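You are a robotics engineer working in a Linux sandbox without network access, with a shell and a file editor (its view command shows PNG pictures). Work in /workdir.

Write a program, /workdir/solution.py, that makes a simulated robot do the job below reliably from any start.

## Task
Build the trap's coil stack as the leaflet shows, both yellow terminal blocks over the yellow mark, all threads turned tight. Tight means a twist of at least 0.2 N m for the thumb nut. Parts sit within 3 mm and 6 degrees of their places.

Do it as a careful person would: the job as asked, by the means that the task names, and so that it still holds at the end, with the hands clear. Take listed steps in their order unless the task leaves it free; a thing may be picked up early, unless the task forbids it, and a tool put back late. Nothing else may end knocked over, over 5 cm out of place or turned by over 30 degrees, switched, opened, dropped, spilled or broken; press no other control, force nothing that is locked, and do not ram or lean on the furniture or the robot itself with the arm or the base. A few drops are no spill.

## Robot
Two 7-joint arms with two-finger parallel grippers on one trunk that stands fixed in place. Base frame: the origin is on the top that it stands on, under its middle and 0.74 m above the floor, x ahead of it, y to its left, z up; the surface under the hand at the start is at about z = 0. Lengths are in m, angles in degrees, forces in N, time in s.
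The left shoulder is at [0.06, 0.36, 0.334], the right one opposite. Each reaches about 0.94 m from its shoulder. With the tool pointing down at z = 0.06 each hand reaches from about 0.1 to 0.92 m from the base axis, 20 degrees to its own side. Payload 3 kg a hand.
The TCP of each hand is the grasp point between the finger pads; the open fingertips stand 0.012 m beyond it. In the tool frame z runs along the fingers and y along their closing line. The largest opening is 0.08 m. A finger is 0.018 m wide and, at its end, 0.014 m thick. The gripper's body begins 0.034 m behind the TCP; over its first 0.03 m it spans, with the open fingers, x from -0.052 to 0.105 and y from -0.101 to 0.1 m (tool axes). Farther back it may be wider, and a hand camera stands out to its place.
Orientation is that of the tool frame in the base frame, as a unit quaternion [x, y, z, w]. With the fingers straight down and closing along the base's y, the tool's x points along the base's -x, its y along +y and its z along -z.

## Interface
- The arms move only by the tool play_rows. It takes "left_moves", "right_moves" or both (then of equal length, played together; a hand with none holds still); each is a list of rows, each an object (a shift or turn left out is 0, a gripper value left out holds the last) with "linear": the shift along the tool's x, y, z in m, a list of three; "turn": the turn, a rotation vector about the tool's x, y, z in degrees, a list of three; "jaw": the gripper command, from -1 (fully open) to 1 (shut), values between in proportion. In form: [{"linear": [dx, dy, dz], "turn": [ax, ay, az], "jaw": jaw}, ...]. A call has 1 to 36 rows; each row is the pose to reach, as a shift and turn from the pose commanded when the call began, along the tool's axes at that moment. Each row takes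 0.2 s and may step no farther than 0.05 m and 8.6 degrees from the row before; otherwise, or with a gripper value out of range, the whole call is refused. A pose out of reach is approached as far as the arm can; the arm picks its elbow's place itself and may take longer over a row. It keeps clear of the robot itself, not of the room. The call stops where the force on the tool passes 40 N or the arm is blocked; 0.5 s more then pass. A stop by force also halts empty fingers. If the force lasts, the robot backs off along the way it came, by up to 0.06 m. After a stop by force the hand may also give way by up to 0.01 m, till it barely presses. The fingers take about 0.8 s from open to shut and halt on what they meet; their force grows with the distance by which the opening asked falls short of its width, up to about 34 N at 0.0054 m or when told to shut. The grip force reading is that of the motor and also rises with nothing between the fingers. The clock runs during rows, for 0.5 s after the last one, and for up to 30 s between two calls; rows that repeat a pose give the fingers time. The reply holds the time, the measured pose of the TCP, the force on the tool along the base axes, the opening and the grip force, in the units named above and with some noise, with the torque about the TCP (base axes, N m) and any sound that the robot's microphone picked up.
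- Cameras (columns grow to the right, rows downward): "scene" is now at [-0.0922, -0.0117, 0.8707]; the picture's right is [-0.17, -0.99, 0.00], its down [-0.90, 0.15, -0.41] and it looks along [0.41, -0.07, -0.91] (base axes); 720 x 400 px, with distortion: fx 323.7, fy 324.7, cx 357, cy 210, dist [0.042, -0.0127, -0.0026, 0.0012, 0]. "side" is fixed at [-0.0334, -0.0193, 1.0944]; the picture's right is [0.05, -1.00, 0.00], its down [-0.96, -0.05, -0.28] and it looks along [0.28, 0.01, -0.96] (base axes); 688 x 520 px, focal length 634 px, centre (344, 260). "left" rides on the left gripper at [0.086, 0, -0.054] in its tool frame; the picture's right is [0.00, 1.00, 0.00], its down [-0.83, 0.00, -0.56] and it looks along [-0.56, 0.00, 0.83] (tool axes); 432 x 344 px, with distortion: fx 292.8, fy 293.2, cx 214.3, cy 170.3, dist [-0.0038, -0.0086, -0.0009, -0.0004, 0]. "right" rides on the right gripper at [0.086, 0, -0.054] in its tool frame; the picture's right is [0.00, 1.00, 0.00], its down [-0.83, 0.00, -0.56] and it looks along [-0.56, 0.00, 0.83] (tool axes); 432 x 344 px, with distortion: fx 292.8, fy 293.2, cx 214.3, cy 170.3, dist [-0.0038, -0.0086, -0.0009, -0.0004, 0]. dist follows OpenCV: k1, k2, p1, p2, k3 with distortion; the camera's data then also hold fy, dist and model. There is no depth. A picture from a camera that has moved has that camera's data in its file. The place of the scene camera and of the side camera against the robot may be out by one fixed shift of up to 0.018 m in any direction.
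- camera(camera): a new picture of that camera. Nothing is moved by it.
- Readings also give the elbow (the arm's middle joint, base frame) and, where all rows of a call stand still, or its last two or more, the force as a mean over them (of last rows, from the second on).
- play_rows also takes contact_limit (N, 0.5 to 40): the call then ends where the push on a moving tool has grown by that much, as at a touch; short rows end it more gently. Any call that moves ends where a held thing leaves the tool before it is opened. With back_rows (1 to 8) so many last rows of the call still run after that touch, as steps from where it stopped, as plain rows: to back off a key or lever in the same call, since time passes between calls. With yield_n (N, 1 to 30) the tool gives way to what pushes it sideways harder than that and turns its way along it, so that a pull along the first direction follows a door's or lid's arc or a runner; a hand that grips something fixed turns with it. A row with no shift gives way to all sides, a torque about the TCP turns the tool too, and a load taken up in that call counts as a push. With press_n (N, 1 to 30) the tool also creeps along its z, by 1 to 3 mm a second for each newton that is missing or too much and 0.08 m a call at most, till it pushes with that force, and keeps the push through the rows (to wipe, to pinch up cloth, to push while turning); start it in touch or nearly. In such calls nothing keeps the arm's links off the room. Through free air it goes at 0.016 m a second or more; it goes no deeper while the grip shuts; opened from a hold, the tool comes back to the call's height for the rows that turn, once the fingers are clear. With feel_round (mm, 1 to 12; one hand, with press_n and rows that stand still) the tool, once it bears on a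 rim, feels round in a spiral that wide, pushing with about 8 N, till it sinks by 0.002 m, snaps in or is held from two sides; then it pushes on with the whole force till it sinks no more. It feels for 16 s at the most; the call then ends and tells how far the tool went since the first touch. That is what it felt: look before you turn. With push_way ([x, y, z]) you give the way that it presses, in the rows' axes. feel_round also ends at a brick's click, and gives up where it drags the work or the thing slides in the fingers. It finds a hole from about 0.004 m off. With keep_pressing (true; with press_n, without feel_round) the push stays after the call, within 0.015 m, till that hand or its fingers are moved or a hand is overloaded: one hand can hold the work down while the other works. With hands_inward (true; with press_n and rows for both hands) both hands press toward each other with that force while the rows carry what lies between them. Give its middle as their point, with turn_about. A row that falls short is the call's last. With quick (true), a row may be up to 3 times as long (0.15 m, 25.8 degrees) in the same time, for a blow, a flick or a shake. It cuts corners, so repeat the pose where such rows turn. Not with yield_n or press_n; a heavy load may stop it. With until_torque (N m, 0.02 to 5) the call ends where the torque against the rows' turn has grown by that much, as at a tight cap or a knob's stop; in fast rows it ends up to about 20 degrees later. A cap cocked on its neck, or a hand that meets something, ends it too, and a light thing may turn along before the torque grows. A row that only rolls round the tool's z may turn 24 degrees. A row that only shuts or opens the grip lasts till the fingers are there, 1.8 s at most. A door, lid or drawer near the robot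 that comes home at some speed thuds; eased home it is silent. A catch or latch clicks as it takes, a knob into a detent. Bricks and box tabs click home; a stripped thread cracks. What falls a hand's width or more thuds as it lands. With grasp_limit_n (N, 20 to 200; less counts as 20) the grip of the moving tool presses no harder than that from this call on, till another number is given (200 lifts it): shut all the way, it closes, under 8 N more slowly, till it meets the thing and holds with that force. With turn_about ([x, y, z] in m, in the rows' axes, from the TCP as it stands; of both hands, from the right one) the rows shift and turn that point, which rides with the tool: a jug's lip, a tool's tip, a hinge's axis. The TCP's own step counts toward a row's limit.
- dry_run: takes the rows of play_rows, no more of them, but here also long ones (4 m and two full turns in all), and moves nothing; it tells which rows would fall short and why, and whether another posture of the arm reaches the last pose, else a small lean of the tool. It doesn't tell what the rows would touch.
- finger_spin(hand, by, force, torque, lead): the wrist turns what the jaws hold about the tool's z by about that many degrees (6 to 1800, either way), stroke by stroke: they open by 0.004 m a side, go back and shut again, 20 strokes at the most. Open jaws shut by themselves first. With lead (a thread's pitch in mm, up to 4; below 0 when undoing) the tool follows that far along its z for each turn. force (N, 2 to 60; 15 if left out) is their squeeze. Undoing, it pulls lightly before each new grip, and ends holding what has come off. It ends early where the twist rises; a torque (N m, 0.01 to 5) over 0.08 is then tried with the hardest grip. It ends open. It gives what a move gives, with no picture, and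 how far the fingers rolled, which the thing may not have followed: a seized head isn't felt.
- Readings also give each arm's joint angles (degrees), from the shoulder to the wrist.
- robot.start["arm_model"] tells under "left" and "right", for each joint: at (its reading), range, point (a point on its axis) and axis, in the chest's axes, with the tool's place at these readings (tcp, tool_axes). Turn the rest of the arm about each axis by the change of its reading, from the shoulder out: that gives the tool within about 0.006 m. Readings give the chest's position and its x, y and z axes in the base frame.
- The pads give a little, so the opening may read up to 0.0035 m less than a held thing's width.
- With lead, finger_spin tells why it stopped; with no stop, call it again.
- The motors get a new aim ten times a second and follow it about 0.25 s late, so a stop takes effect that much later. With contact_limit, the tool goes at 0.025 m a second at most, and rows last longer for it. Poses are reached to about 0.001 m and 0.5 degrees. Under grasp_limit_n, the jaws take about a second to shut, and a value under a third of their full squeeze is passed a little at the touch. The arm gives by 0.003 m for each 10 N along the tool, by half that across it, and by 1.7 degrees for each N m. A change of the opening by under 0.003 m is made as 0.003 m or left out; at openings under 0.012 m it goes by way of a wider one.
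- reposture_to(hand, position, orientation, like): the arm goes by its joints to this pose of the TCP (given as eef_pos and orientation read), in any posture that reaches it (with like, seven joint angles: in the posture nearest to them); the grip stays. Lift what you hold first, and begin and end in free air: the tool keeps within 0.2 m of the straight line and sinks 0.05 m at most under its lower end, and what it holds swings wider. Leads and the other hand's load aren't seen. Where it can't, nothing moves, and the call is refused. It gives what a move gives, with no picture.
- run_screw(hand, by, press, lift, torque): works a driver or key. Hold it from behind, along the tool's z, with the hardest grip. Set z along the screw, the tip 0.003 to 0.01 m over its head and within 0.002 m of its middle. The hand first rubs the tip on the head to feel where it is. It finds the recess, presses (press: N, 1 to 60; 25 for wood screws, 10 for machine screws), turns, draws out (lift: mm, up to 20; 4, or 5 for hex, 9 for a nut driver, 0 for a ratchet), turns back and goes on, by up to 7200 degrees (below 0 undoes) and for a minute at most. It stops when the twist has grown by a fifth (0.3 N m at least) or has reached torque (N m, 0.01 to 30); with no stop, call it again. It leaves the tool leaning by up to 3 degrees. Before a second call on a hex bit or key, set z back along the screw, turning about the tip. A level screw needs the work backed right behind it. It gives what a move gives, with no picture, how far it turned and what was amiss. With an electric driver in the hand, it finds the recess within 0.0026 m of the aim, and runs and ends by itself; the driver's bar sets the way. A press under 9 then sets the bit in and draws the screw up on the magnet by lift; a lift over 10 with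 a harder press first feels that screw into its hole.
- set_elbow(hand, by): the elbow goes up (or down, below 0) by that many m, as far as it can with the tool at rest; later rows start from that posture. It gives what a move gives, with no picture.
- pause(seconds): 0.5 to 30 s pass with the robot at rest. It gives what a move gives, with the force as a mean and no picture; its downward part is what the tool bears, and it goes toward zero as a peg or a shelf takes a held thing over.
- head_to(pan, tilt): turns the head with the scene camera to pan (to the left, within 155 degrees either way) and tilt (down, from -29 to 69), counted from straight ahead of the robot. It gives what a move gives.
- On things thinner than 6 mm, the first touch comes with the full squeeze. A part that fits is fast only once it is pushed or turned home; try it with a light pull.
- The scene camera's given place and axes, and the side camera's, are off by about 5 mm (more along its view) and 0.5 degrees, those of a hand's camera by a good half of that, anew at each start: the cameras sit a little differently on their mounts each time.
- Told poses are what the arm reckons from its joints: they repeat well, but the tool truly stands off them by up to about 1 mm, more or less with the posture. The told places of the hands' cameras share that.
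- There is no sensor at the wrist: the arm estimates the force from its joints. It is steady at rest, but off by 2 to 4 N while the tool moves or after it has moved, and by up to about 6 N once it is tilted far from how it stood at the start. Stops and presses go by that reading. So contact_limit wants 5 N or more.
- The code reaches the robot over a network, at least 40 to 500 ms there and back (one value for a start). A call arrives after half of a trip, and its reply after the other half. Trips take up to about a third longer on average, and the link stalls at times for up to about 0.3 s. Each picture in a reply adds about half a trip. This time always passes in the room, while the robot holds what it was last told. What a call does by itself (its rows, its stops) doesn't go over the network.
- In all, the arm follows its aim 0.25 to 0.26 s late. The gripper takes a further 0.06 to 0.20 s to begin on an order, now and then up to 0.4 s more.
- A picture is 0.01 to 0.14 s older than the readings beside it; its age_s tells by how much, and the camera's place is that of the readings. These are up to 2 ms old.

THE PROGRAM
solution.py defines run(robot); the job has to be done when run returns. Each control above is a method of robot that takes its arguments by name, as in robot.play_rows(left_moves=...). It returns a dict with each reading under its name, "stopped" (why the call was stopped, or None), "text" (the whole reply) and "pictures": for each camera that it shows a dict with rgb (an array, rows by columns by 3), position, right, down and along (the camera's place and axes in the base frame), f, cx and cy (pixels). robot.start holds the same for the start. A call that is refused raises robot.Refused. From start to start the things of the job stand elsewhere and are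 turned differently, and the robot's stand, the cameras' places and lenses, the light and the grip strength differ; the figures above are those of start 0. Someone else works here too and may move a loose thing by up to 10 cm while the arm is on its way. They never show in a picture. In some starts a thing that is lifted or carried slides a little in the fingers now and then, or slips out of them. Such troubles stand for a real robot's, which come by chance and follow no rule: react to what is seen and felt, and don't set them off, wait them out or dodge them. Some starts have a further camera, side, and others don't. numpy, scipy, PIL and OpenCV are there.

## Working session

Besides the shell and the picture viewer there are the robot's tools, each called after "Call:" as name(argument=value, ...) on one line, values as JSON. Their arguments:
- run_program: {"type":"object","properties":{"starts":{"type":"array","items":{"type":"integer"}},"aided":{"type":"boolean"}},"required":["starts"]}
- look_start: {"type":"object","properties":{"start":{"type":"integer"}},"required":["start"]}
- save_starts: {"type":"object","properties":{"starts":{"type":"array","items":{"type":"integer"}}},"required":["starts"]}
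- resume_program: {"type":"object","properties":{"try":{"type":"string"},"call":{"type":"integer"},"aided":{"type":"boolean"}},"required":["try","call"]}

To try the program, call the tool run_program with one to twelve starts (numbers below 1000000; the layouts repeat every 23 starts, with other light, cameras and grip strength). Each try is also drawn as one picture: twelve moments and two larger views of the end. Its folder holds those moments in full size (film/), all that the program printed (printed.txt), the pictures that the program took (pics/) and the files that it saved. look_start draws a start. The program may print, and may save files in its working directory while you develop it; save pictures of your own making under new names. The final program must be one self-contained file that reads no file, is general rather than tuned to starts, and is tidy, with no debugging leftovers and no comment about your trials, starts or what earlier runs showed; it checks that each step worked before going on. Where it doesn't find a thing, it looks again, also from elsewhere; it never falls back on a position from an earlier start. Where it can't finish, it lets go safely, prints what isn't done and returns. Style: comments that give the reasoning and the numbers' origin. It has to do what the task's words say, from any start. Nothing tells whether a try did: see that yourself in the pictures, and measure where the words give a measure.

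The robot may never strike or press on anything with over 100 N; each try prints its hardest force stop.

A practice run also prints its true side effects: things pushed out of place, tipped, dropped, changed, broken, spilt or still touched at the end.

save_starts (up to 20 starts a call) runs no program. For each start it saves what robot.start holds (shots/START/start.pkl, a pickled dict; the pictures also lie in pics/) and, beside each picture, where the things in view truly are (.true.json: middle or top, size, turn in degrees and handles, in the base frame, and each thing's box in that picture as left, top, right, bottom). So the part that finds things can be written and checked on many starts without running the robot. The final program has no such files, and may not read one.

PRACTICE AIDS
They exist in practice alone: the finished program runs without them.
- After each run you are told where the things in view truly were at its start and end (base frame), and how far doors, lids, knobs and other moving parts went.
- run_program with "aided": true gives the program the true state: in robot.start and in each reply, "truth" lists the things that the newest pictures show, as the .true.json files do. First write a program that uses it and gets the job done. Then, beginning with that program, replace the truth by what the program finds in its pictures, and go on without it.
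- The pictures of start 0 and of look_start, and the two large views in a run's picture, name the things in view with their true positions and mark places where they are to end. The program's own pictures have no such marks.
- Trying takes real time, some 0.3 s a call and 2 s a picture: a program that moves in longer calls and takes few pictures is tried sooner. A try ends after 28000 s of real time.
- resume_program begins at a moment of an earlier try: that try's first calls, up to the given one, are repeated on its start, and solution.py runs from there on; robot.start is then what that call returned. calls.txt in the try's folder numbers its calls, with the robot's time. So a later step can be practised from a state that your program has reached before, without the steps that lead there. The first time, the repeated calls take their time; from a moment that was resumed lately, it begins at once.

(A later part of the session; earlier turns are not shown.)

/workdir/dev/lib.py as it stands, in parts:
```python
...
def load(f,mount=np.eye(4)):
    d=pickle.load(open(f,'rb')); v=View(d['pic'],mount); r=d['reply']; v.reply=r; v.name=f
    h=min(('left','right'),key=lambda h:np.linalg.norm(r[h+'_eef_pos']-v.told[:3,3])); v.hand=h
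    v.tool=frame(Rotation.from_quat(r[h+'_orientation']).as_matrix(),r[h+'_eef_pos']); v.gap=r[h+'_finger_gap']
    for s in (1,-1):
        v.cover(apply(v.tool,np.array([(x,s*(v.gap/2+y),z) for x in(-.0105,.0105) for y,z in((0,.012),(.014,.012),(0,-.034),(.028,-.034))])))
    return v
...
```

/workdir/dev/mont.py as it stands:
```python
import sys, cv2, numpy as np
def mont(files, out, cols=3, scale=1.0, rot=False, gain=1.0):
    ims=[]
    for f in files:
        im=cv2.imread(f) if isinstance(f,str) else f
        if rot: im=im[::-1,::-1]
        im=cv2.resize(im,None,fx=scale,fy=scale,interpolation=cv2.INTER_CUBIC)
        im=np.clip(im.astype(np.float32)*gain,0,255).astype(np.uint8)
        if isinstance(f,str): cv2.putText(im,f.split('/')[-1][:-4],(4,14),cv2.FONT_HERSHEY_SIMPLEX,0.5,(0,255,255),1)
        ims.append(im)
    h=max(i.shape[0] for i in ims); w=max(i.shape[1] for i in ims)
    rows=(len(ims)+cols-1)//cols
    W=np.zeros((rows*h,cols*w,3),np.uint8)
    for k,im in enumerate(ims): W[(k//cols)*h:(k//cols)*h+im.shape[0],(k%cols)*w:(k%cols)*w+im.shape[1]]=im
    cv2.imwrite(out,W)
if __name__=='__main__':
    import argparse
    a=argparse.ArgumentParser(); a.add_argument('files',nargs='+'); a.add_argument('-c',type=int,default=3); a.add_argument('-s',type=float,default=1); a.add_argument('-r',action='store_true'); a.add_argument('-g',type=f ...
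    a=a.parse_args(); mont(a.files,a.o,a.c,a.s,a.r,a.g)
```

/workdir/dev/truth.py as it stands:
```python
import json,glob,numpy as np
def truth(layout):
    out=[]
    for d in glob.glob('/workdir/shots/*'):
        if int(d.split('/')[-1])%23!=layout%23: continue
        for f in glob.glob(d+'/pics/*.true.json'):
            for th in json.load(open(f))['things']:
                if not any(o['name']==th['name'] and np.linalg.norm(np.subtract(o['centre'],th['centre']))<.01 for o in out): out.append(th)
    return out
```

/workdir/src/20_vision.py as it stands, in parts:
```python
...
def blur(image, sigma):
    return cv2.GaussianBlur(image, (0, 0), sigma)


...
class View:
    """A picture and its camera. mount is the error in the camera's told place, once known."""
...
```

```bash
cd /workdir; cat src/30_kin.py; cat dev/lib.py; cat dev/t_scene.py
```

```text
# ---------------------------------------------------------------- the arms' shape and reach

# Link lengths and joint ranges as the robot's arm model gives them, with all joints at zero.
# The left arm is the mirror image of the right one.
UPPER_ARM = np.array([0.0825, 0, 0.316])
FOREARM = np.array([-0.0825, 0, 0.384])
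WRIST = np.array([-0.088, 0, 0.207])
LOWEST = np.array([-164, -99, -164, 6, -164, -33, -209])
HIGHEST = np.array([164, 99, 164, 174, 164, 130, 119])  # joint 6 cut short: hand off the forearm

# Balls that cover the right arm: link, x, y, z, radius (mm). Links 0 to 2 are counted from the
# shoulder, 3 from the elbow, 4 and 5 from the wrist, and 6, the gripper and its camera, from the TCP.
BALLS = np.array(
    [(0, 0, y, 0, 62) for y in (-68, 68)]
    + [(1, 0, y, 80, 60) for y in (-30, 30)]
    + [(2, 0, 0, 160, 60), (2, 35, 0, 240, 66), (3, 0, -52, 0, 60), (3, 0, 52, 0, 60),
       (3, -50, 0, 60, 66), (3, -82, 0, 130, 58), (3, -82, 0, 190, 56),
       (4, 0, 45, -140, 50), (4, 0, 75, -75, 42), (4, 0, 75, 0, 55), (4, 0, 0, 0, 55),
       (5, -45, 0, 0, 55), (5, -88, 0, -5, 50), (5, -88, 0, 40, 48),
       (6, 0, 0, -120, 45), (6, 0, -58, -125, 32), (6, 0, 58, -125, 32),
       (6, 0, -91, -45, 12), (6, 0, 91, -45, 12), (6, -30, 0, -58, 22),
       (6, 86, 0, -54, 20), (6, 52, 0, -68, 16), (6, 72, 0, -85, 18)]
    + [(6, 0, y, -64, 30) for y in (-75, -45, -15, 15, 45, 75)], float) * [1, MM, MM, MM, MM]


def finger_balls(opening):
    """Balls round both fingers, which are 14 mm thick at the end and thicker toward the root."""
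    return np.array([(6, 0, side * (opening / 2 + out), z, radius) for side in (-1, 1)
                     for out, z, radius in ((0.007, 0.002, 0.011), (0.009, -0.013, 0.012),
                                            (0.013, -0.026, 0.014))])


class Linkage:
    """Where an arm's links are for given joint angles (degrees), and the other way round."""

    def __init__(self, side):
        self.side = side  # 1 for the left arm, -1 for the right
        self.shoulder = np.array([0.06, 0.36 * side, 0.334])
        self.sense = np.array([-side, 1, -side, 1, -side, 1, -side])

    def links(self, joints):
        """Axes and origins of the seven links, for one posture or an array of them."""
        angles = np.radians(joints) * self.sense
        axes = list(itertools.accumulate((spin("zy"[i % 2], angles[..., i]) for i in range(7)), np.matmul))
        elbow = self.shoulder + axes[2] @ UPPER_ARM
        wrist = elbow + axes[3] @ FOREARM
        shoulder = np.broadcast_to(self.shoulder, elbow.shape)
        return axes, [shoulder] * 3 + [elbow, wrist, wrist, wrist + axes[5] @ WRIST]

    def tool(self, joints):
        axes, origins = self.links(joints)
        return frame(axes[6], origins[6])

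    def balls(self, joints, balls):
        """The balls' middles in the base frame: postures by balls by 3."""
        axes, origins = (np.stack(part, 1)[:, balls[:, 0].astype(int)] for part in self.links(joints))
        local = balls[:, 1:4].copy()
        local[balls[:, 0] < 6, 1] *= -self.side
        return origins + np.einsum("knij,nj->kni", axes, local)

    def postures(self, pose):
        """All postures that give this tool pose, with joint 7 stepped through its range.

        Joint 7 fixes the wrist's place, that fixes the elbow's bend, and the line from the
        shoulder to the wrist, seen from both sides of the wrist, then fixes joints 5 and 6."""
        q7 = np.radians(np.arange(LOWEST[6], HIGHEST[6], 1.5)) * self.sense[6]
        hand = pose[:3, :3] @ spin("z", -q7)
        span = pose[:3, 3] - hand @ WRIST - self.shoulder
        upper, fore = np.linalg.norm(UPPER_ARM), np.linalg.norm(FOREARM)
        found = []
        with np.errstate(invalid="ignore", divide="ignore"):
            q4 = (np.arccos(((span ** 2).sum(1) - upper ** 2 - fore ** 2) / (2 * upper * fore))
                  + math.atan2(UPPER_ARM[0], UPPER_ARM[2]) - math.atan2(FOREARM[0], FOREARM[2]))
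            from_arm = spin("y", -q4) @ UPPER_ARM + FOREARM
            from_hand = np.einsum("nji,nj->ni", hand, span)
            for flip in (1, -1):
                q6 = (np.arctan2(-from_hand[:, 0], from_hand[:, 2])
                      + flip * np.arccos(from_arm[:, 2] / np.hypot(from_hand[:, 0], from_hand[:, 2])))
                between = np.einsum("nij,nj->ni", spin("y", q6), from_hand)
                q5 = np.arctan2(0, from_arm[:, 0]) - np.arctan2(between[:, 1], between[:, 0])
                m = hand @ spin("y", -q6) @ spin("z", -q5) @ spin("y", -q4)
                for k in (1, -1):
                    found.append(np.c_[np.arctan2(k * m[:, 1, 2], k * m[:, 0, 2]), k * np.arccos(m[:, 2, 2]),
                                       np.arctan2(k * m[:, 2, 1], -k * m[:, 2, 0]), q4, q5, q6, q7])
            joints = (np.degrees(np.vstack(found)) * self.sense - LOWEST) % 360 + LOWEST
            return joints[(joints <= HIGHEST).all(1)]

    def follow(self, joints, pose):
        """The postures along a straight move, which the arm makes with the least joint motion."""
        start = self.tool(joints)
        way = offset(start, pose)
        steps = 1 + int(max(np.linalg.norm(way[:3]) / 0.012, np.linalg.norm(way[3:]) / 0.1))
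        path = [joints]
        for k in [*range(1, steps + 1), steps]:
            axes, origins = self.links(path[-1])
            pivots = np.array([axes[i][:, (2, 1)[i % 2]] for i in range(7)]) * self.sense[:, None]
            jacobian = np.vstack([np.cross(pivots, origins[6] - np.array(origins)).T, pivots.T])
            error = offset(frame(axes[6], origins[6]), start @ nudge(way * k / steps))
            error = np.r_[axes[6] @ error[:3], axes[6] @ error[3:]]
            path.append(path[-1] + np.degrees(np.linalg.pinv(jacobian) @ error))


def room_to_limits(joints):
    return np.minimum(joints - LOWEST, HIGHEST - joints).min(-1)


def awkwardness(joints):
    """A cost for postures near a joint's limit or twisted far from elbow-up."""
    near = np.exp(-np.minimum(joints - LOWEST, HIGHEST - joints) / 6).sum(-1)
    return 3 * near + ((joints[..., [0, 2, 4]] / [200, 130, 160]) ** 2).sum(-1)


def block(pose, half, radius=0.0):
    """An obstacle: a box with these half sizes, grown by radius in its own x and y."""
    return inv(pose), half, radius


def solid_block(pose, half, is_round):
    return block(pose, (0, 0, half[2]), half[0]) if is_round else block(pose, half)


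def distances(points, blocks):
    """From each point to the nearest block."""
    poses, halves, radii = (np.array(part, np.float32) for part in zip(*blocks))
    local = points.reshape(-1, 3).astype(np.float32) @ poses[:, :3, :3].reshape(-1, 3).T
    beyond = np.maximum(np.abs(local + poses[:, :3, 3].ravel()) - halves.ravel(), 0) ** 2
    across = np.maximum(np.sqrt(beyond[:, 0::3] + beyond[:, 1::3]) - radii, 0)
    return np.sqrt((across ** 2 + beyond[:, 2::3]).min(1)).reshape(points.shape[:-1])


def pedestal(side):
    """An arm's fixed column and the foot that trails behind it, as the cameras show them."""
    return [block(shift(0.06, 0.36 * side, 0.15), (0, 0, 0.15), 0.064),
            block(shift(0.0, 0.36 * side, 0.04), (0.06, 0.005, 0.045), 0.07),
            block(shift(-0.03, 0.36 * side, 0.01), (0.045, 0.075, 0.012), 0.02)]


# The head's post: a round foot, a plate on it, the bar, and the head.
POST = [block(shift(0, 0, 0.045), (0, 0, 0.045), 0.05),
        block(shift(-0.016, 0, 0.1), (0.09, 0.025, 0.012)),
        block(shift(0, 0, 0.5), (0, 0, 0.4), 0.022),
        block(shift(-0.04, 0, 0.88), (0, 0, 0.08), 0.11)]


class Space:
    """Tells where one arm may be, with what it holds, and finds ways there."""

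    def __init__(self, linkage, blocks, opening, load=(), barred=()):
        self.linkage, self.barred = linkage, barred
        self.blocks = blocks + POST + pedestal(-linkage.side)
        self.balls = np.vstack([BALLS, finger_balls(opening), *load])
        self.own = pedestal(linkage.side)

    def clearance(self, joints, floor=True):
        """The least room round each posture; a brush with the arm itself counts as none.

        Without floor the fingers and their load may come down to the table."""
        link, radius = self.balls[:, 0], self.balls[:, 4]
        middles = self.linkage.balls(joints, self.balls)
        moving = link >= 1
        room = (distances(middles[:, moving], self.blocks) - radius[moving]).min(1)
        height = middles[..., 2] - radius - np.where(link < 6, 0.06, 0)  # links stay over loose things
        room = np.minimum(room, height[:, :None if floor else len(BALLS)].min(1))
        outer, inner = link >= 4, link <= 2
        own = (distances(middles[:, link >= 3], self.own) - radius[link >= 3]).min(1)
        pairs = np.linalg.norm(middles[:, outer, None] - middles[:, None, inner], axis=3)
        own = np.minimum(own, (pairs - radius[outer, None] - radius[inner]).min((1, 2)))
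        return np.where(own > 0, room, np.minimum(room, 0.001 + own / 5))

    def allows(self, path):
        """Whether a straight move through these postures stays in range and 2 mm off everything."""
        return (room_to_limits(path).min() > 1.5 and np.abs(np.diff(path, axis=0)).max() < 12
                and self.clearance(path, floor=False).min() > 0.002)

    def reach(self, start, end, near):
        """The cheapest posture at start from which a straight move gets to end: (cost, joints)."""
        options = self.linkage.postures(end)
        options = options[room_to_limits(options) > 3]
        for _ in range(6):
            if not len(options):
                break
            options = options[self.clearance(options, floor=False) > 0.003]
            if not len(options):
                break
            cost = awkwardness(options) + np.abs(options - near).max(1) / 300
            best = options[cost.argmin()]
            path = self.linkage.follow(best, start)
            if (self.allows(path) and room_to_limits(path).min() > 3 and self.clearance(path[-1:])[0] > 0.01
                    and all(np.abs(path[-1] - other).max() > 10 for other in self.barred)):
                return cost.min() + awkwardness(path[-1]) / 2, path[-1]
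            options = options[np.abs(options - best).max(1) > 15]
        return None

    def route(self, start, goal, rng, direct=True):
        """Postures from start to goal, with a free straight line in joint space between each two."""
        need = min(0.012, *(self.clearance(np.array([start, goal])) - 0.001))
        steepest = max(60, *(slant(self.linkage.tool(q) @ DOWN) + 10 for q in (start, goal)))

        def free(a, b):
            path = np.linspace(a, b, 2 + int(np.abs(a - b).max() / 1.5))
            if self.linkage.links(path)[0][6][:, 2, 2].max() > -math.cos(math.radians(steepest)):
                return False
            return all(self.clearance(part).min() >= need for part in (path[::5], path))

        def shorten(path):
            if len(path) <= 2:
                return path
            last = next(k for k in range(len(path) - 1, 0, -1) if k == 1 or free(path[0], path[k]))
            return path[:1] + shorten(path[last:])

        if direct and free(start, goal):
            return [start, goal]
        # Two trees grow from the ends, toward postures strewn ever wider round the direct line.
        trees = [[[start]], [[goal]]]
        for k in range(2500):
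            aim = start + (goal - start) * rng.random() + rng.normal(0, 12 + min(k / 8, 45), 7)
            aim = np.clip(aim, LOWEST + 3, HIGHEST - 3)
            tree, other = trees[k % 2], trees[1 - k % 2]
            branch = min(tree, key=lambda b: np.abs(b[-1] - aim).sum())
            aim = branch[-1] + (aim - branch[-1]) * min(1, rng.uniform(10, 60) / np.abs(aim - branch[-1]).max())
            if self.clearance(aim[None])[0] < need or not free(branch[-1], aim):
                continue
            tree.append(branch + [aim])
            facing = min(other, key=lambda b: np.abs(b[-1] - aim).sum())
            if free(aim, facing[-1]):
                path = tree[-1] + facing[::-1]
                path = path if k % 2 == 0 else path[::-1]
                return shorten(path) if direct else path
        return None

import glob,pickle,sys,time,json,os
sys.path.insert(0,'/workdir/dev')
for f in sorted(glob.glob('/workdir/src/*.py')): exec(compile(open(f).read(),f,'exec'))
from mont import mont
from truth import truth
np.set_printoptions(precision=3,suppress=True,linewidth=170)
def load(f,mount=np.eye(4)):
    d=pickle.load(open(f,'rb')); v=View(d['pic'],mount); r=d['reply']; v.reply=r; v.name=f
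    h=min(('left','right'),key=lambda h:np.linalg.norm(r[h+'_eef_pos']-v.told[:3,3])); v.hand=h
    v.tool=frame(Rotation.from_quat(r[h+'_orientation']).as_matrix(),r[h+'_eef_pos']); v.gap=r[h+'_finger_gap']
    for s in (1,-1):
        v.cover(apply(v.tool,np.array([(x,s*(v.gap/2+y),z) for x in(-.0105,.0105) for y,z in((0,.012),(.014,.012),(0,-.034),(.028,-.034))])))
    return v
def draw(v,items,s=2,gain=1.3):
    im=np.clip(cv2.resize(v.image[:,:,::-1],None,fx=s,fy=s,interpolation=cv2.INTER_CUBIC)*gain,0,255)
    im=(im*(.6+.4*cv2.resize(v.open,None,fx=s,fy=s))[...,None]).astype(np.uint8)
    for solids,pose,*txt in items:
        M=inv(v.pose)@pose; P,at,n,ok=v.edges_near(M,solids,1.5); uv=v.pixels(apply(M,P)); ok=ok&(np.linalg.norm(uv-at,axis=1)<1)
        for u,o in zip(uv,ok): cv2.circle(im,tuple(((u*s+(s-1)/2)*8).astype(int)),8,(0,255,0) if o else (0,0,255),-1,cv2.LINE_AA,3)
        if txt: cv2.putText(im,txt[0],tuple((v.project(pose[:3,3])*s).astype(int)),0,.45,(0,255,255),1)
    return im
exec(open('/workdir/dev/lib.py').read())
ims=[];B={}
for s in sorted(int(d.split('/')[-1]) for d in glob.glob('/workdir/shots/*')):
    st=pickle.load(open(f'/workdir/shots/{s}/start.pkl','rb')); v=View(st['pictures']['scene']); t0=time.time()
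    lf=[t for t in truth(s) if t['name']=='leaflet'][0]; F=level(*lf['centre'][:2],0,lf['yaw'])@shift(y=-.0965)
    L=find_leaflet(v); t1=time.time(); b=sightings(v,BASE,v.against_mat(),1.0); t2=time.time(); sp=specks(v)
    miss=[t['name'] for t in truth(s) if t['name'] not in('leaflet','ruler') and np.hypot(*(sp[:,:2]-t['centre'][:2]).T).min()>.05]
    print(s,None if L is None else (offset(F,L)[[0,1,5]]*[1e3,1e3,57.3]).round(),[(x.pose[:2,3].round(3),round(heading(x.pose))) for x in b],len(sp),miss,round(t1-t0,1),round(t2-t1,1))
    if b: B[s%23]=b[0].pose
    if s in (0,5,12,16,19,21):
        im=draw(v,([(LEAFLET,L@LEAFLET_LEAN)] if L is not None else [])+[(BASE.solids,x.pose) for x in b],1.2)
        for u in v.project(sp): cv2.circle(im,tuple((u*1.2).astype(int)),8,(255,0,255),1)
        ims.append(im)
mont(ims,'/workdir/pics/m.png',2); pickle.dump(B,open('/workdir/dev/bases.pkl','wb'))
```

View /workdir/start0/pics/000_scene.png

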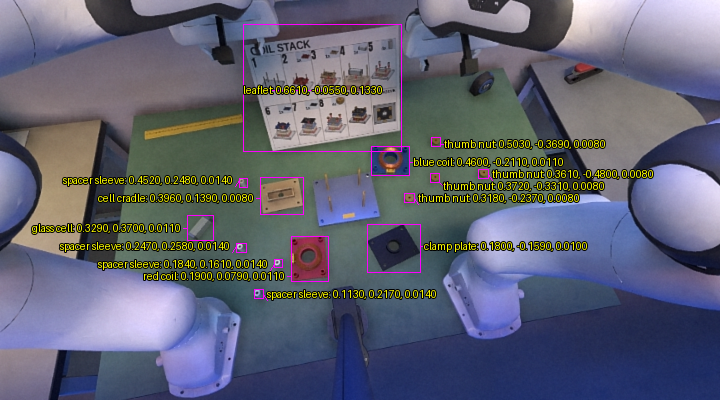

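View /workdir/pics/m.png

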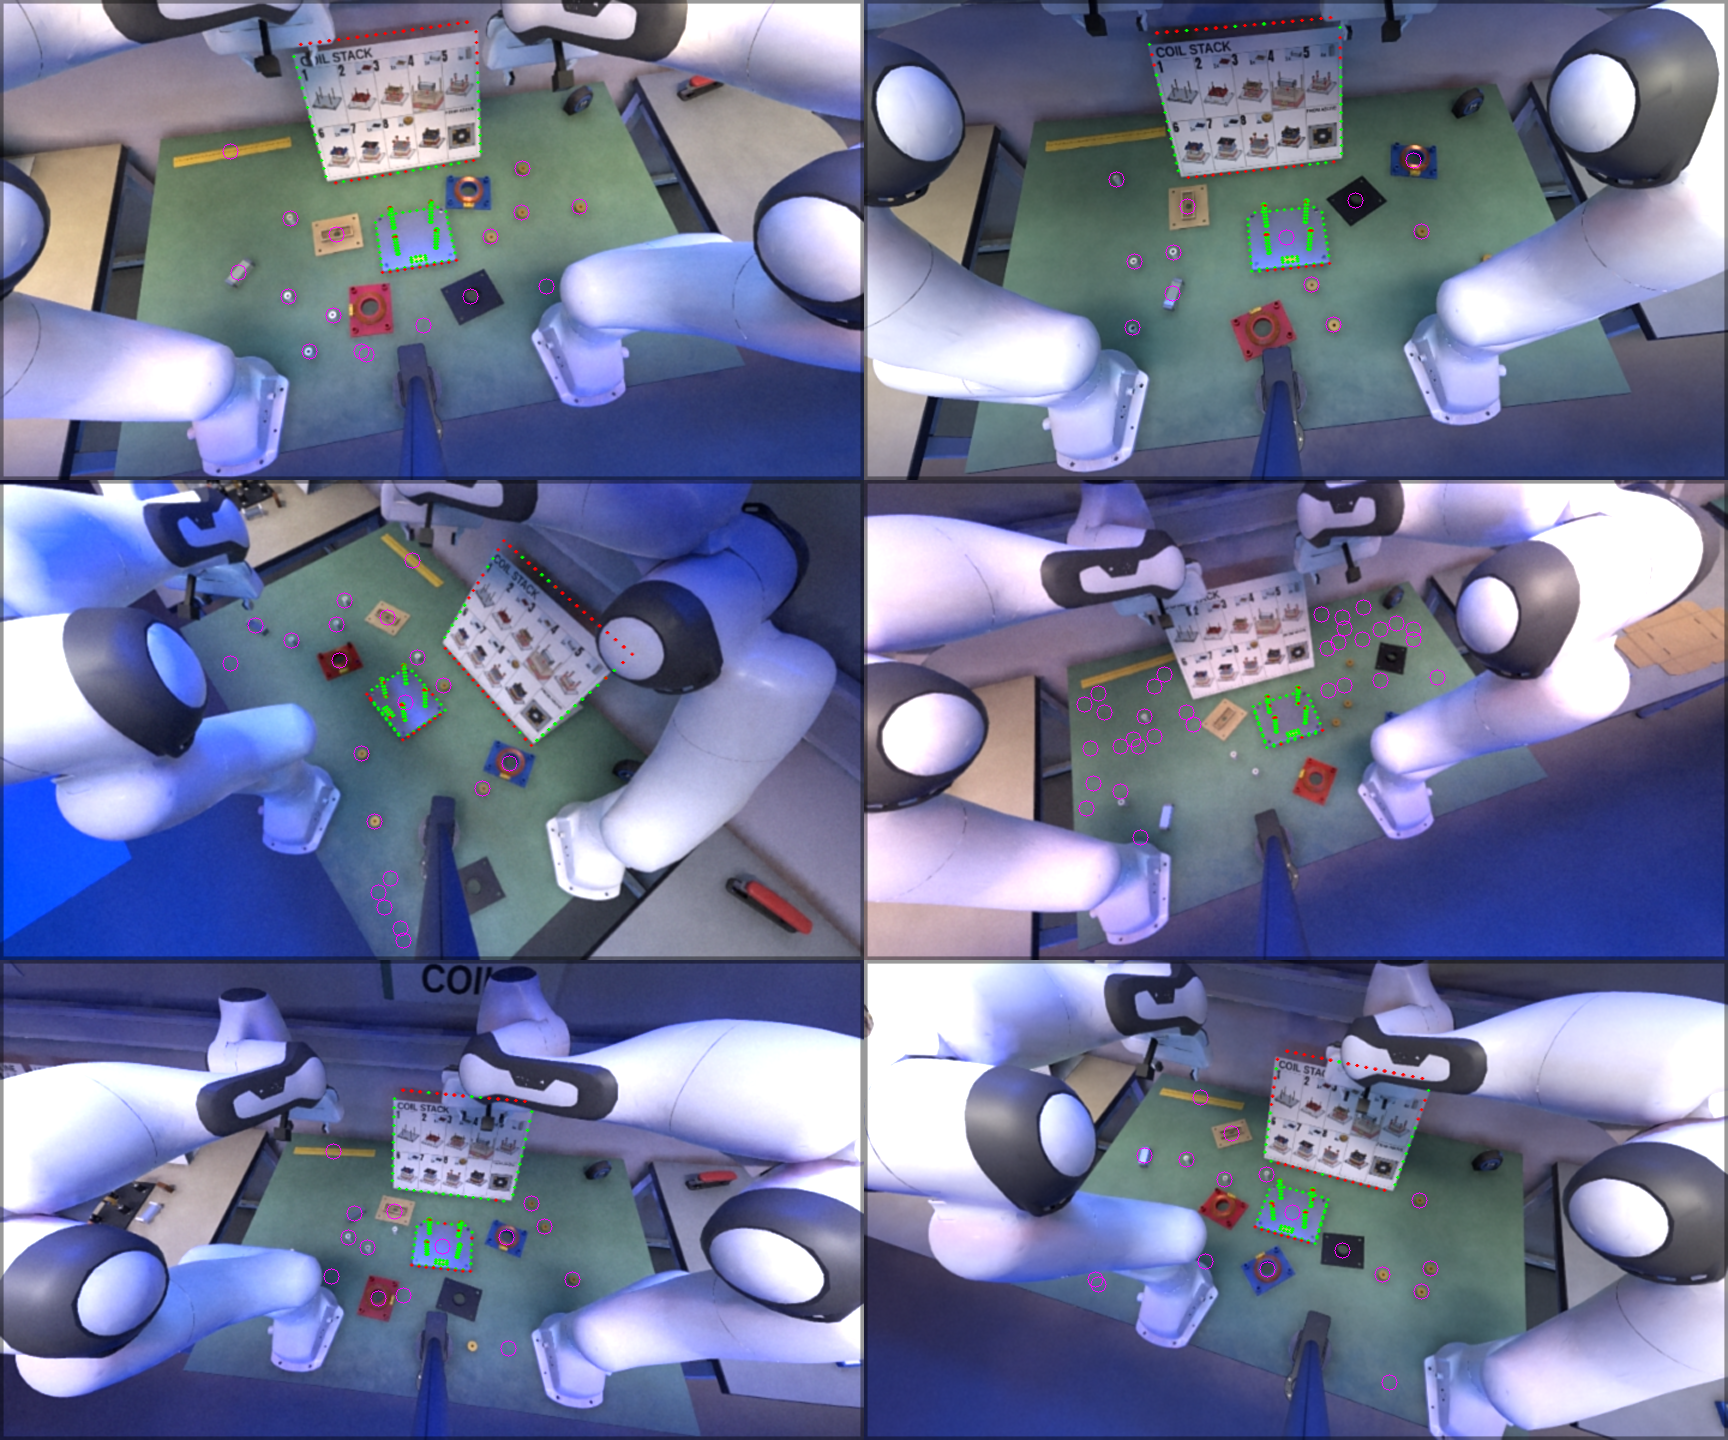

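```bash
cd /workdir; cat dev/truth.py dev/mont.py; cat dev/e6.py; sed -n 1,80p dev/e5base.py; ls shots/0 shots/0/pics; python - <<'E'
import sys; sys.path.insert(0,'dev')
from truth import truth
for t in truth(0): print(t)
E
```

```text
import json,glob,numpy as np
def truth(layout):
    out=[]
    for d in glob.glob('/workdir/shots/*'):
        if int(d.split('/')[-1])%23!=layout%23: continue
        for f in glob.glob(d+'/pics/*.true.json'):
            for th in json.load(open(f))['things']:
                if not any(o['name']==th['name'] and np.linalg.norm(np.subtract(o['centre'],th['centre']))<.01 for o in out): out.append(th)
    return out
import sys, cv2, numpy as np
def mont(files, out, cols=3, scale=1.0, rot=False, gain=1.0):
    ims=[]
    for f in files:
        im=cv2.imread(f) if isinstance(f,str) else f
        if rot: im=im[::-1,::-1]
        im=cv2.resize(im,None,fx=scale,fy=scale,interpolation=cv2.INTER_CUBIC)
        im=np.clip(im.astype(np.float32)*gain,0,255).astype(np.uint8)
        if isinstance(f,str): cv2.putText(im,f.split('/')[-1][:-4],(4,14),cv2.FONT_HERSHEY_SIMPLEX,0.5,(0,255,255),1)
        ims.append(im)
    h=max(i.shape[0] for i in ims); w=max(i.shape[1] for i in ims)
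    rows=(len(ims)+cols-1)//cols
    W=np.zeros((rows*h,cols*w,3),np.uint8)
    for k,im in enumerate(ims): W[(k//cols)*h:(k//cols)*h+im.shape[0],(k%cols)*w:(k%cols)*w+im.shape[1]]=im
    cv2.imwrite(out,W)
if __name__=='__main__':
    import argparse
    a=argparse.ArgumentParser(); a.add_argument('files',nargs='+'); a.add_argument('-c',type=int,default=3); a.add_argument('-s',type=float,default=1); a.add_argument('-r',action='store_true'); a.add_argument('-g',type=float,default=1); a.add_argument('-o',default='/workdir/pics/m.png')
    a=a.parse_args(); mont(a.files,a.o,a.c,a.s,a.r,a.g)
def run(robot):
    b = Bot(robot); L=A(b,'left'); R=A(b,'right')
    B=(0.35,-0.05,-90.3)
    def at(x,y): c,s=math.cos(math.radians(B[2])),math.sin(math.radians(B[2])); return B[0]+c*x-s*y,B[1]+s*x+c*y
    def job(a,tag,P,w,Q,ztop,lim=200,zs=.2):
        a.rep(up(P,zs-P[2,3])); a.line(up(P,.06),jaw=1-2*w/.08); b.snap(a.h,tag+'_pre')
        a.line(P,step=.01); a.jaw(0,grasp_limit_n=lim); b.snap(a.h,tag+'_grip')
        a.line(up(P,zs-P[2,3]),tag='lift'); b.snap(a.h,tag+'_held')
        a.rep(up(Q,zs-Q[2,3])); a.line(up(Q,ztop+.004),step=.01); b.snap(a.h,tag+'_over')
        r=a.line(up(Q,max(ztop-.008,0)),step=.002,tag='enter',contact_limit=6)
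        if not r['stopped']: r=a.line(up(Q,-.002 if tag!='sleeve' else 0),step=.005,tag='seat',contact_limit=7)
        b.snap(a.h,tag+'_in')
        if tag=='nut': return
        a.jaw(w); a.line(up(a.cmd,zs-a.cmd[2,3])); b.snap(a.h,tag+'_done')
    job(R,'sleeve',tool(.453,.249,.031,60),.034,tool(*at(.047,-.036),.076,45),.108-.045)
    job(R,'blue',tool(.46,-.211,.018,-102+90),.08,tool(*at(0,0),.087,B[2]+90),.108-.069)
    job(R,'clamp',tool(.18,-.159,.018,-74+180),.058,tool(*at(0,0),.109,B[2]+180),.108-.091,zs=.28)
    job(R,'nut',tool(.503,-.369,.015,0),.044,tool(*at(.047,.036),.111,0),.108-.096)
    for k in range(3):
        r=b.call('finger_spin',hand='right',by=1800,force=15,torque=0.3,lead=1.0); print('\n'.join(l for l in r['text'].split('\n') if not l.startswith(('left','chest','head')))); print([k for k in r if not k.startswith(('left','right'))]); b.snap('right','spin')
def frame(R=np.eye(3), p=(0,0,0)):
    T=np.eye(4); T[:3,:3]=R; T[:3,3]=p; return T
def tool(x,y,z,yaw): return frame(down(yaw),(x,y,z))
def up(T,dz):
    T=T.copy(); T[2,3]+=dz; return T
class A:
    def __init__(s,b,h): s.b=b; s.h=h; s.K=Kin(h); s.cmd=s.meas()
    def meas(s): p,R=s.b.pose(s.h); return frame(R,p)
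    def show(s,tag,T=None):
        r=s.b.last; M=s.meas(); T=s.cmd if T is None else T; h=s.h
        print(f"{tag:8s} t={r['time_s']:.0f} z={M[2,3]*1e3:.1f} e={np.round((M-T)[:3,3]*1000,1)} a={np.round(Rot.from_matrix(M[:3,:3]@T[:3,:3].T).as_rotvec(degrees=True),1)} F={r[h+'_contact_force']} gap={r[h+'_finger_gap']} gf={r[h+'_finger_force']} {r['stopped'] or ''}")
    def rep(s,T,q=None):
        if q is None: q=s.K.best(T[:3,3],T[:3,:3])
        s.b.call('reposture_to',hand=s.h,position=T[:3,3].tolist(),orientation=Rot.from_matrix(T[:3,:3]).as_quat().tolist(),like=q.tolist()); s.cmd=T
    def line(s,T,step=.02,jaw=None,hold=0,tag=None,**kw):
        D=np.linalg.inv(s.cmd)@T; d=D[:3,3]; rv=Rot.from_matrix(D[:3,:3]).as_rotvec(degrees=True)
        n=max(1,math.ceil(np.linalg.norm(d)/step),math.ceil(np.linalg.norm(rv)/8))
        rows=[dict(linear=(d*k/n).tolist(),turn=(rv*k/n).tolist()) for k in range(1,n+1)]; rows+=[dict(rows[-1]) for _ in range(hold)]
        if jaw is not None:
            for o in rows: o['jaw']=jaw
        r=s.b.call('play_rows',**{s.h+'_moves':rows},**kw)
        if tag or r['stopped']: s.show(tag or 'line',T)
        s.cmd=s.meas() if r['stopped'] else T
        return r
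    def jaw(s,w,**kw): return s.line(s.cmd,jaw=1-2*w/.08,tag='jaw',**kw)
shots/0:
pics
start.pkl

shots/0/pics:
000_left.json
000_left.png
000_left.true.json
000_right.json
000_right.png
000_right.true.json
000_scene.json
000_scene.png
000_scene.true.json
000_side.json
000_side.png
000_side.true.json
{'name': 'red coil', 'centre': [0.19, 0.079, 0.011], 'size': [0.118, 0.096, 0.022], 'yaw': 177.0, 'tilt': 0, 'foot_top_z': [0.0, 0.022], 'box': [232, 271, 307, 352]}
{'name': 'blue coil', 'centre': [0.46, -0.211, 0.011], 'size': [0.118, 0.096, 0.022], 'yaw': -102.0, 'tilt': 0, 'foot_top_z': [0.0, 0.022], 'box': [425, 170, 507, 244]}
{'name': 'cell cradle', 'centre': [0.396, 0.139, 0.008], 'size': [0.118, 0.096, 0.016], 'yaw': -87.0, 'tilt': 0, 'foot_top_z': [0.0, 0.016], 'box': [231, 161, 307, 224]}
{'name': 'glass cell', 'centre': [0.329, 0.37, 0.011], 'size': [0.07, 0.022, 0.022], 'yaw': 140.0, 'tilt': 0, 'foot_top_z': [0.0, 0.022], 'box': [112, 178, 155, 212]}
{'name': 'clamp plate', 'centre': [0.18, -0.159, 0.01], 'size': [0.118, 0.096, 0.019], 'yaw': -74.0, 'tilt': 0, 'foot_top_z': [0.0, 0.019], 'box': [366, 322, 438, 381]}
{'name': 'spacer sleeve', 'centre': [0.113, 0.217, 0.014], 'size': [0.016, 0.016, 0.028], 'yaw': 60.0, 'tilt': 0, 'foot_top_z': [0.0, 0.028], 'box': [172, 327, 185, 339]}
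{'name': 'spacer sleeve', 'centre': [0.184, 0.161, 0.014], 'size': [0.016, 0.016, 0.028], 'yaw': -23.0, 'tilt': 0, 'foot_top_z': [0.0, 0.028], 'box': [216, 295, 228, 307]}
{'name': 'spacer sleeve', 'centre': [0.452, 0.248, 0.014], 'size': [0.016, 0.016, 0.028], 'yaw': -130.0, 'tilt': 0, 'foot_top_z': [0.0, 0.028], 'box': [213, 141, 225, 155]}
{'name': 'spacer sleeve', 'centre': [0.247, 0.258, 0.014], 'size': [0.016, 0.016, 0.028], 'yaw': -50.0, 'tilt': 0, 'foot_top_z': [0.0, 0.028], 'box': [173, 247, 186, 259]}
{'name': 'thumb nut', 'centre': [0.361, -0.48, 0.008], 'size': [0.026, 0.026, 0.015], 'yaw': -22.0, 'tilt': 0, 'foot_top_z': [0.0, 0.015], 'box': [599, 289, 616, 304]}
{'name': 'thumb nut', 'centre': [0.318, -0.237, 0.008], 'size': [0.026, 0.026, 0.015], 'yaw': 8.0, 'tilt': 0, 'foot_top_z': [0.0, 0.015], 'box': [457, 278, 472, 293]}
{'name': 'thumb nut', 'centre': [0.503, -0.369, 0.008], 'size': [0.026, 0.026, 0.015], 'yaw': -6.0, 'tilt': 0, 'foot_top_z': [0.0, 0.015], 'box': [551, 197, 567, 213]}
{'name': 'thumb nut', 'centre': [0.372, -0.331, 0.008], 'size': [0.026, 0.026, 0.015], 'yaw': 15.0, 'tilt': 0, 'foot_top_z': [0.0, 0.015], 'box': [516, 261, 532, 277]}
{'name': 'leaflet', 'centre': [0.661, -0.055, 0.133], 'size': [0.42, 0.193, 0.265], 'yaw': -89.0, 'tilt': 0, 'foot_top_z': [0.0, 0.265], 'box': [286, 0, 572, 159]}
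{'name': 'tape measure', 'centre': [0.69, -0.58, 0.033], 'size': [0.072, 0.032, 0.067], 'yaw': -70.0, 'tilt': 1, 'foot_top_z': [0.0, 0.067]}
{'name': 'ruler', 'centre': [0.7, 0.4, 0.002], 'size': [0.312, 0.034, 0.003], 'yaw': -86.0, 'tilt': 0, 'foot_top_z': [0.0, 0.003], 'box': [181, 10, 263, 36]}
```

```bash
cd /workdir; cat > dev/t_mat.py <<'E'
exec(open('/workdir/dev/lib.py').read())
ims=[]
for s in (0,3,11,16,12,47,1000,1002):
    st=pickle.load(open(f'/workdir/shots/{s}/start.pkl','rb'))
    for cam in ('scene','right'):
        v=View(st['pictures'][cam]); red,blue,g=np.moveaxis(blur(v.colour,1.0),2,0)
        m=red+.35*blue
        im=cv2.applyColorMap(np.clip((m+.6)/1.0*255,0,255).astype(np.uint8),cv2.COLORMAP_TURBO)
        ims.append(cv2.resize(im,(int(im.shape[1]*260/im.shape[0]),260)))
        ims.append(cv2.resize(v.image[:,:,::-1].astype(np.uint8),(int(im.shape[1]*260/im.shape[0]),260)))
        print(s,cam,np.percentile(m,[1,3,6,10,15,25,50]).round(2))
mont(ims,'/workdir/pics/m.png',4)
E
python dev/t_mat.py
```

```text
0 scene [-0.27 -0.26 -0.25 -0.23 -0.21 -0.11  0.04]
0 right [-0.29 -0.29 -0.28 -0.28 -0.27 -0.26 -0.02]
3 scene [-0.2  -0.18 -0.17 -0.12 -0.04  0.05  0.13]
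3 right [-0.21 -0.21 -0.2  -0.2  -0.19 -0.19  0.02]
11 scene [-0.19 -0.18 -0.17 -0.15 -0.1   0.02  0.13]
11 right [-0.17 -0.16 -0.15 -0.07  0.05  0.08  0.13]
16 scene [-0.18 -0.16 -0.15 -0.12 -0.06  0.03  0.15]
16 right [-0.21 -0.2  -0.19 -0.19 -0.18 -0.17  0.08]
12 scene [-1.16 -0.72 -0.35 -0.27 -0.24 -0.17  0.02]
12 right [-0.26 -0.26 -0.25 -0.25 -0.24 -0.23  0.02]
47 scene [-0.29 -0.28 -0.27 -0.25 -0.23 -0.12  0.04]
47 right [-0.28 -0.27 -0.26 -0.25 -0.24 -0.15 -0.03]
1000 scene [-0.24 -0.22 -0.2  -0.15 -0.09  0.04  0.1 ]
1000 right [-0.24 -0.23 -0.05 -0.    0.01  0.03  0.07]
1002 scene [-0.24 -0.22 -0.21 -0.19 -0.14  0.    0.11]
1002 right [-0.25 -0.24 -0.23 -0.23 -0.21  0.02  0.08]
```

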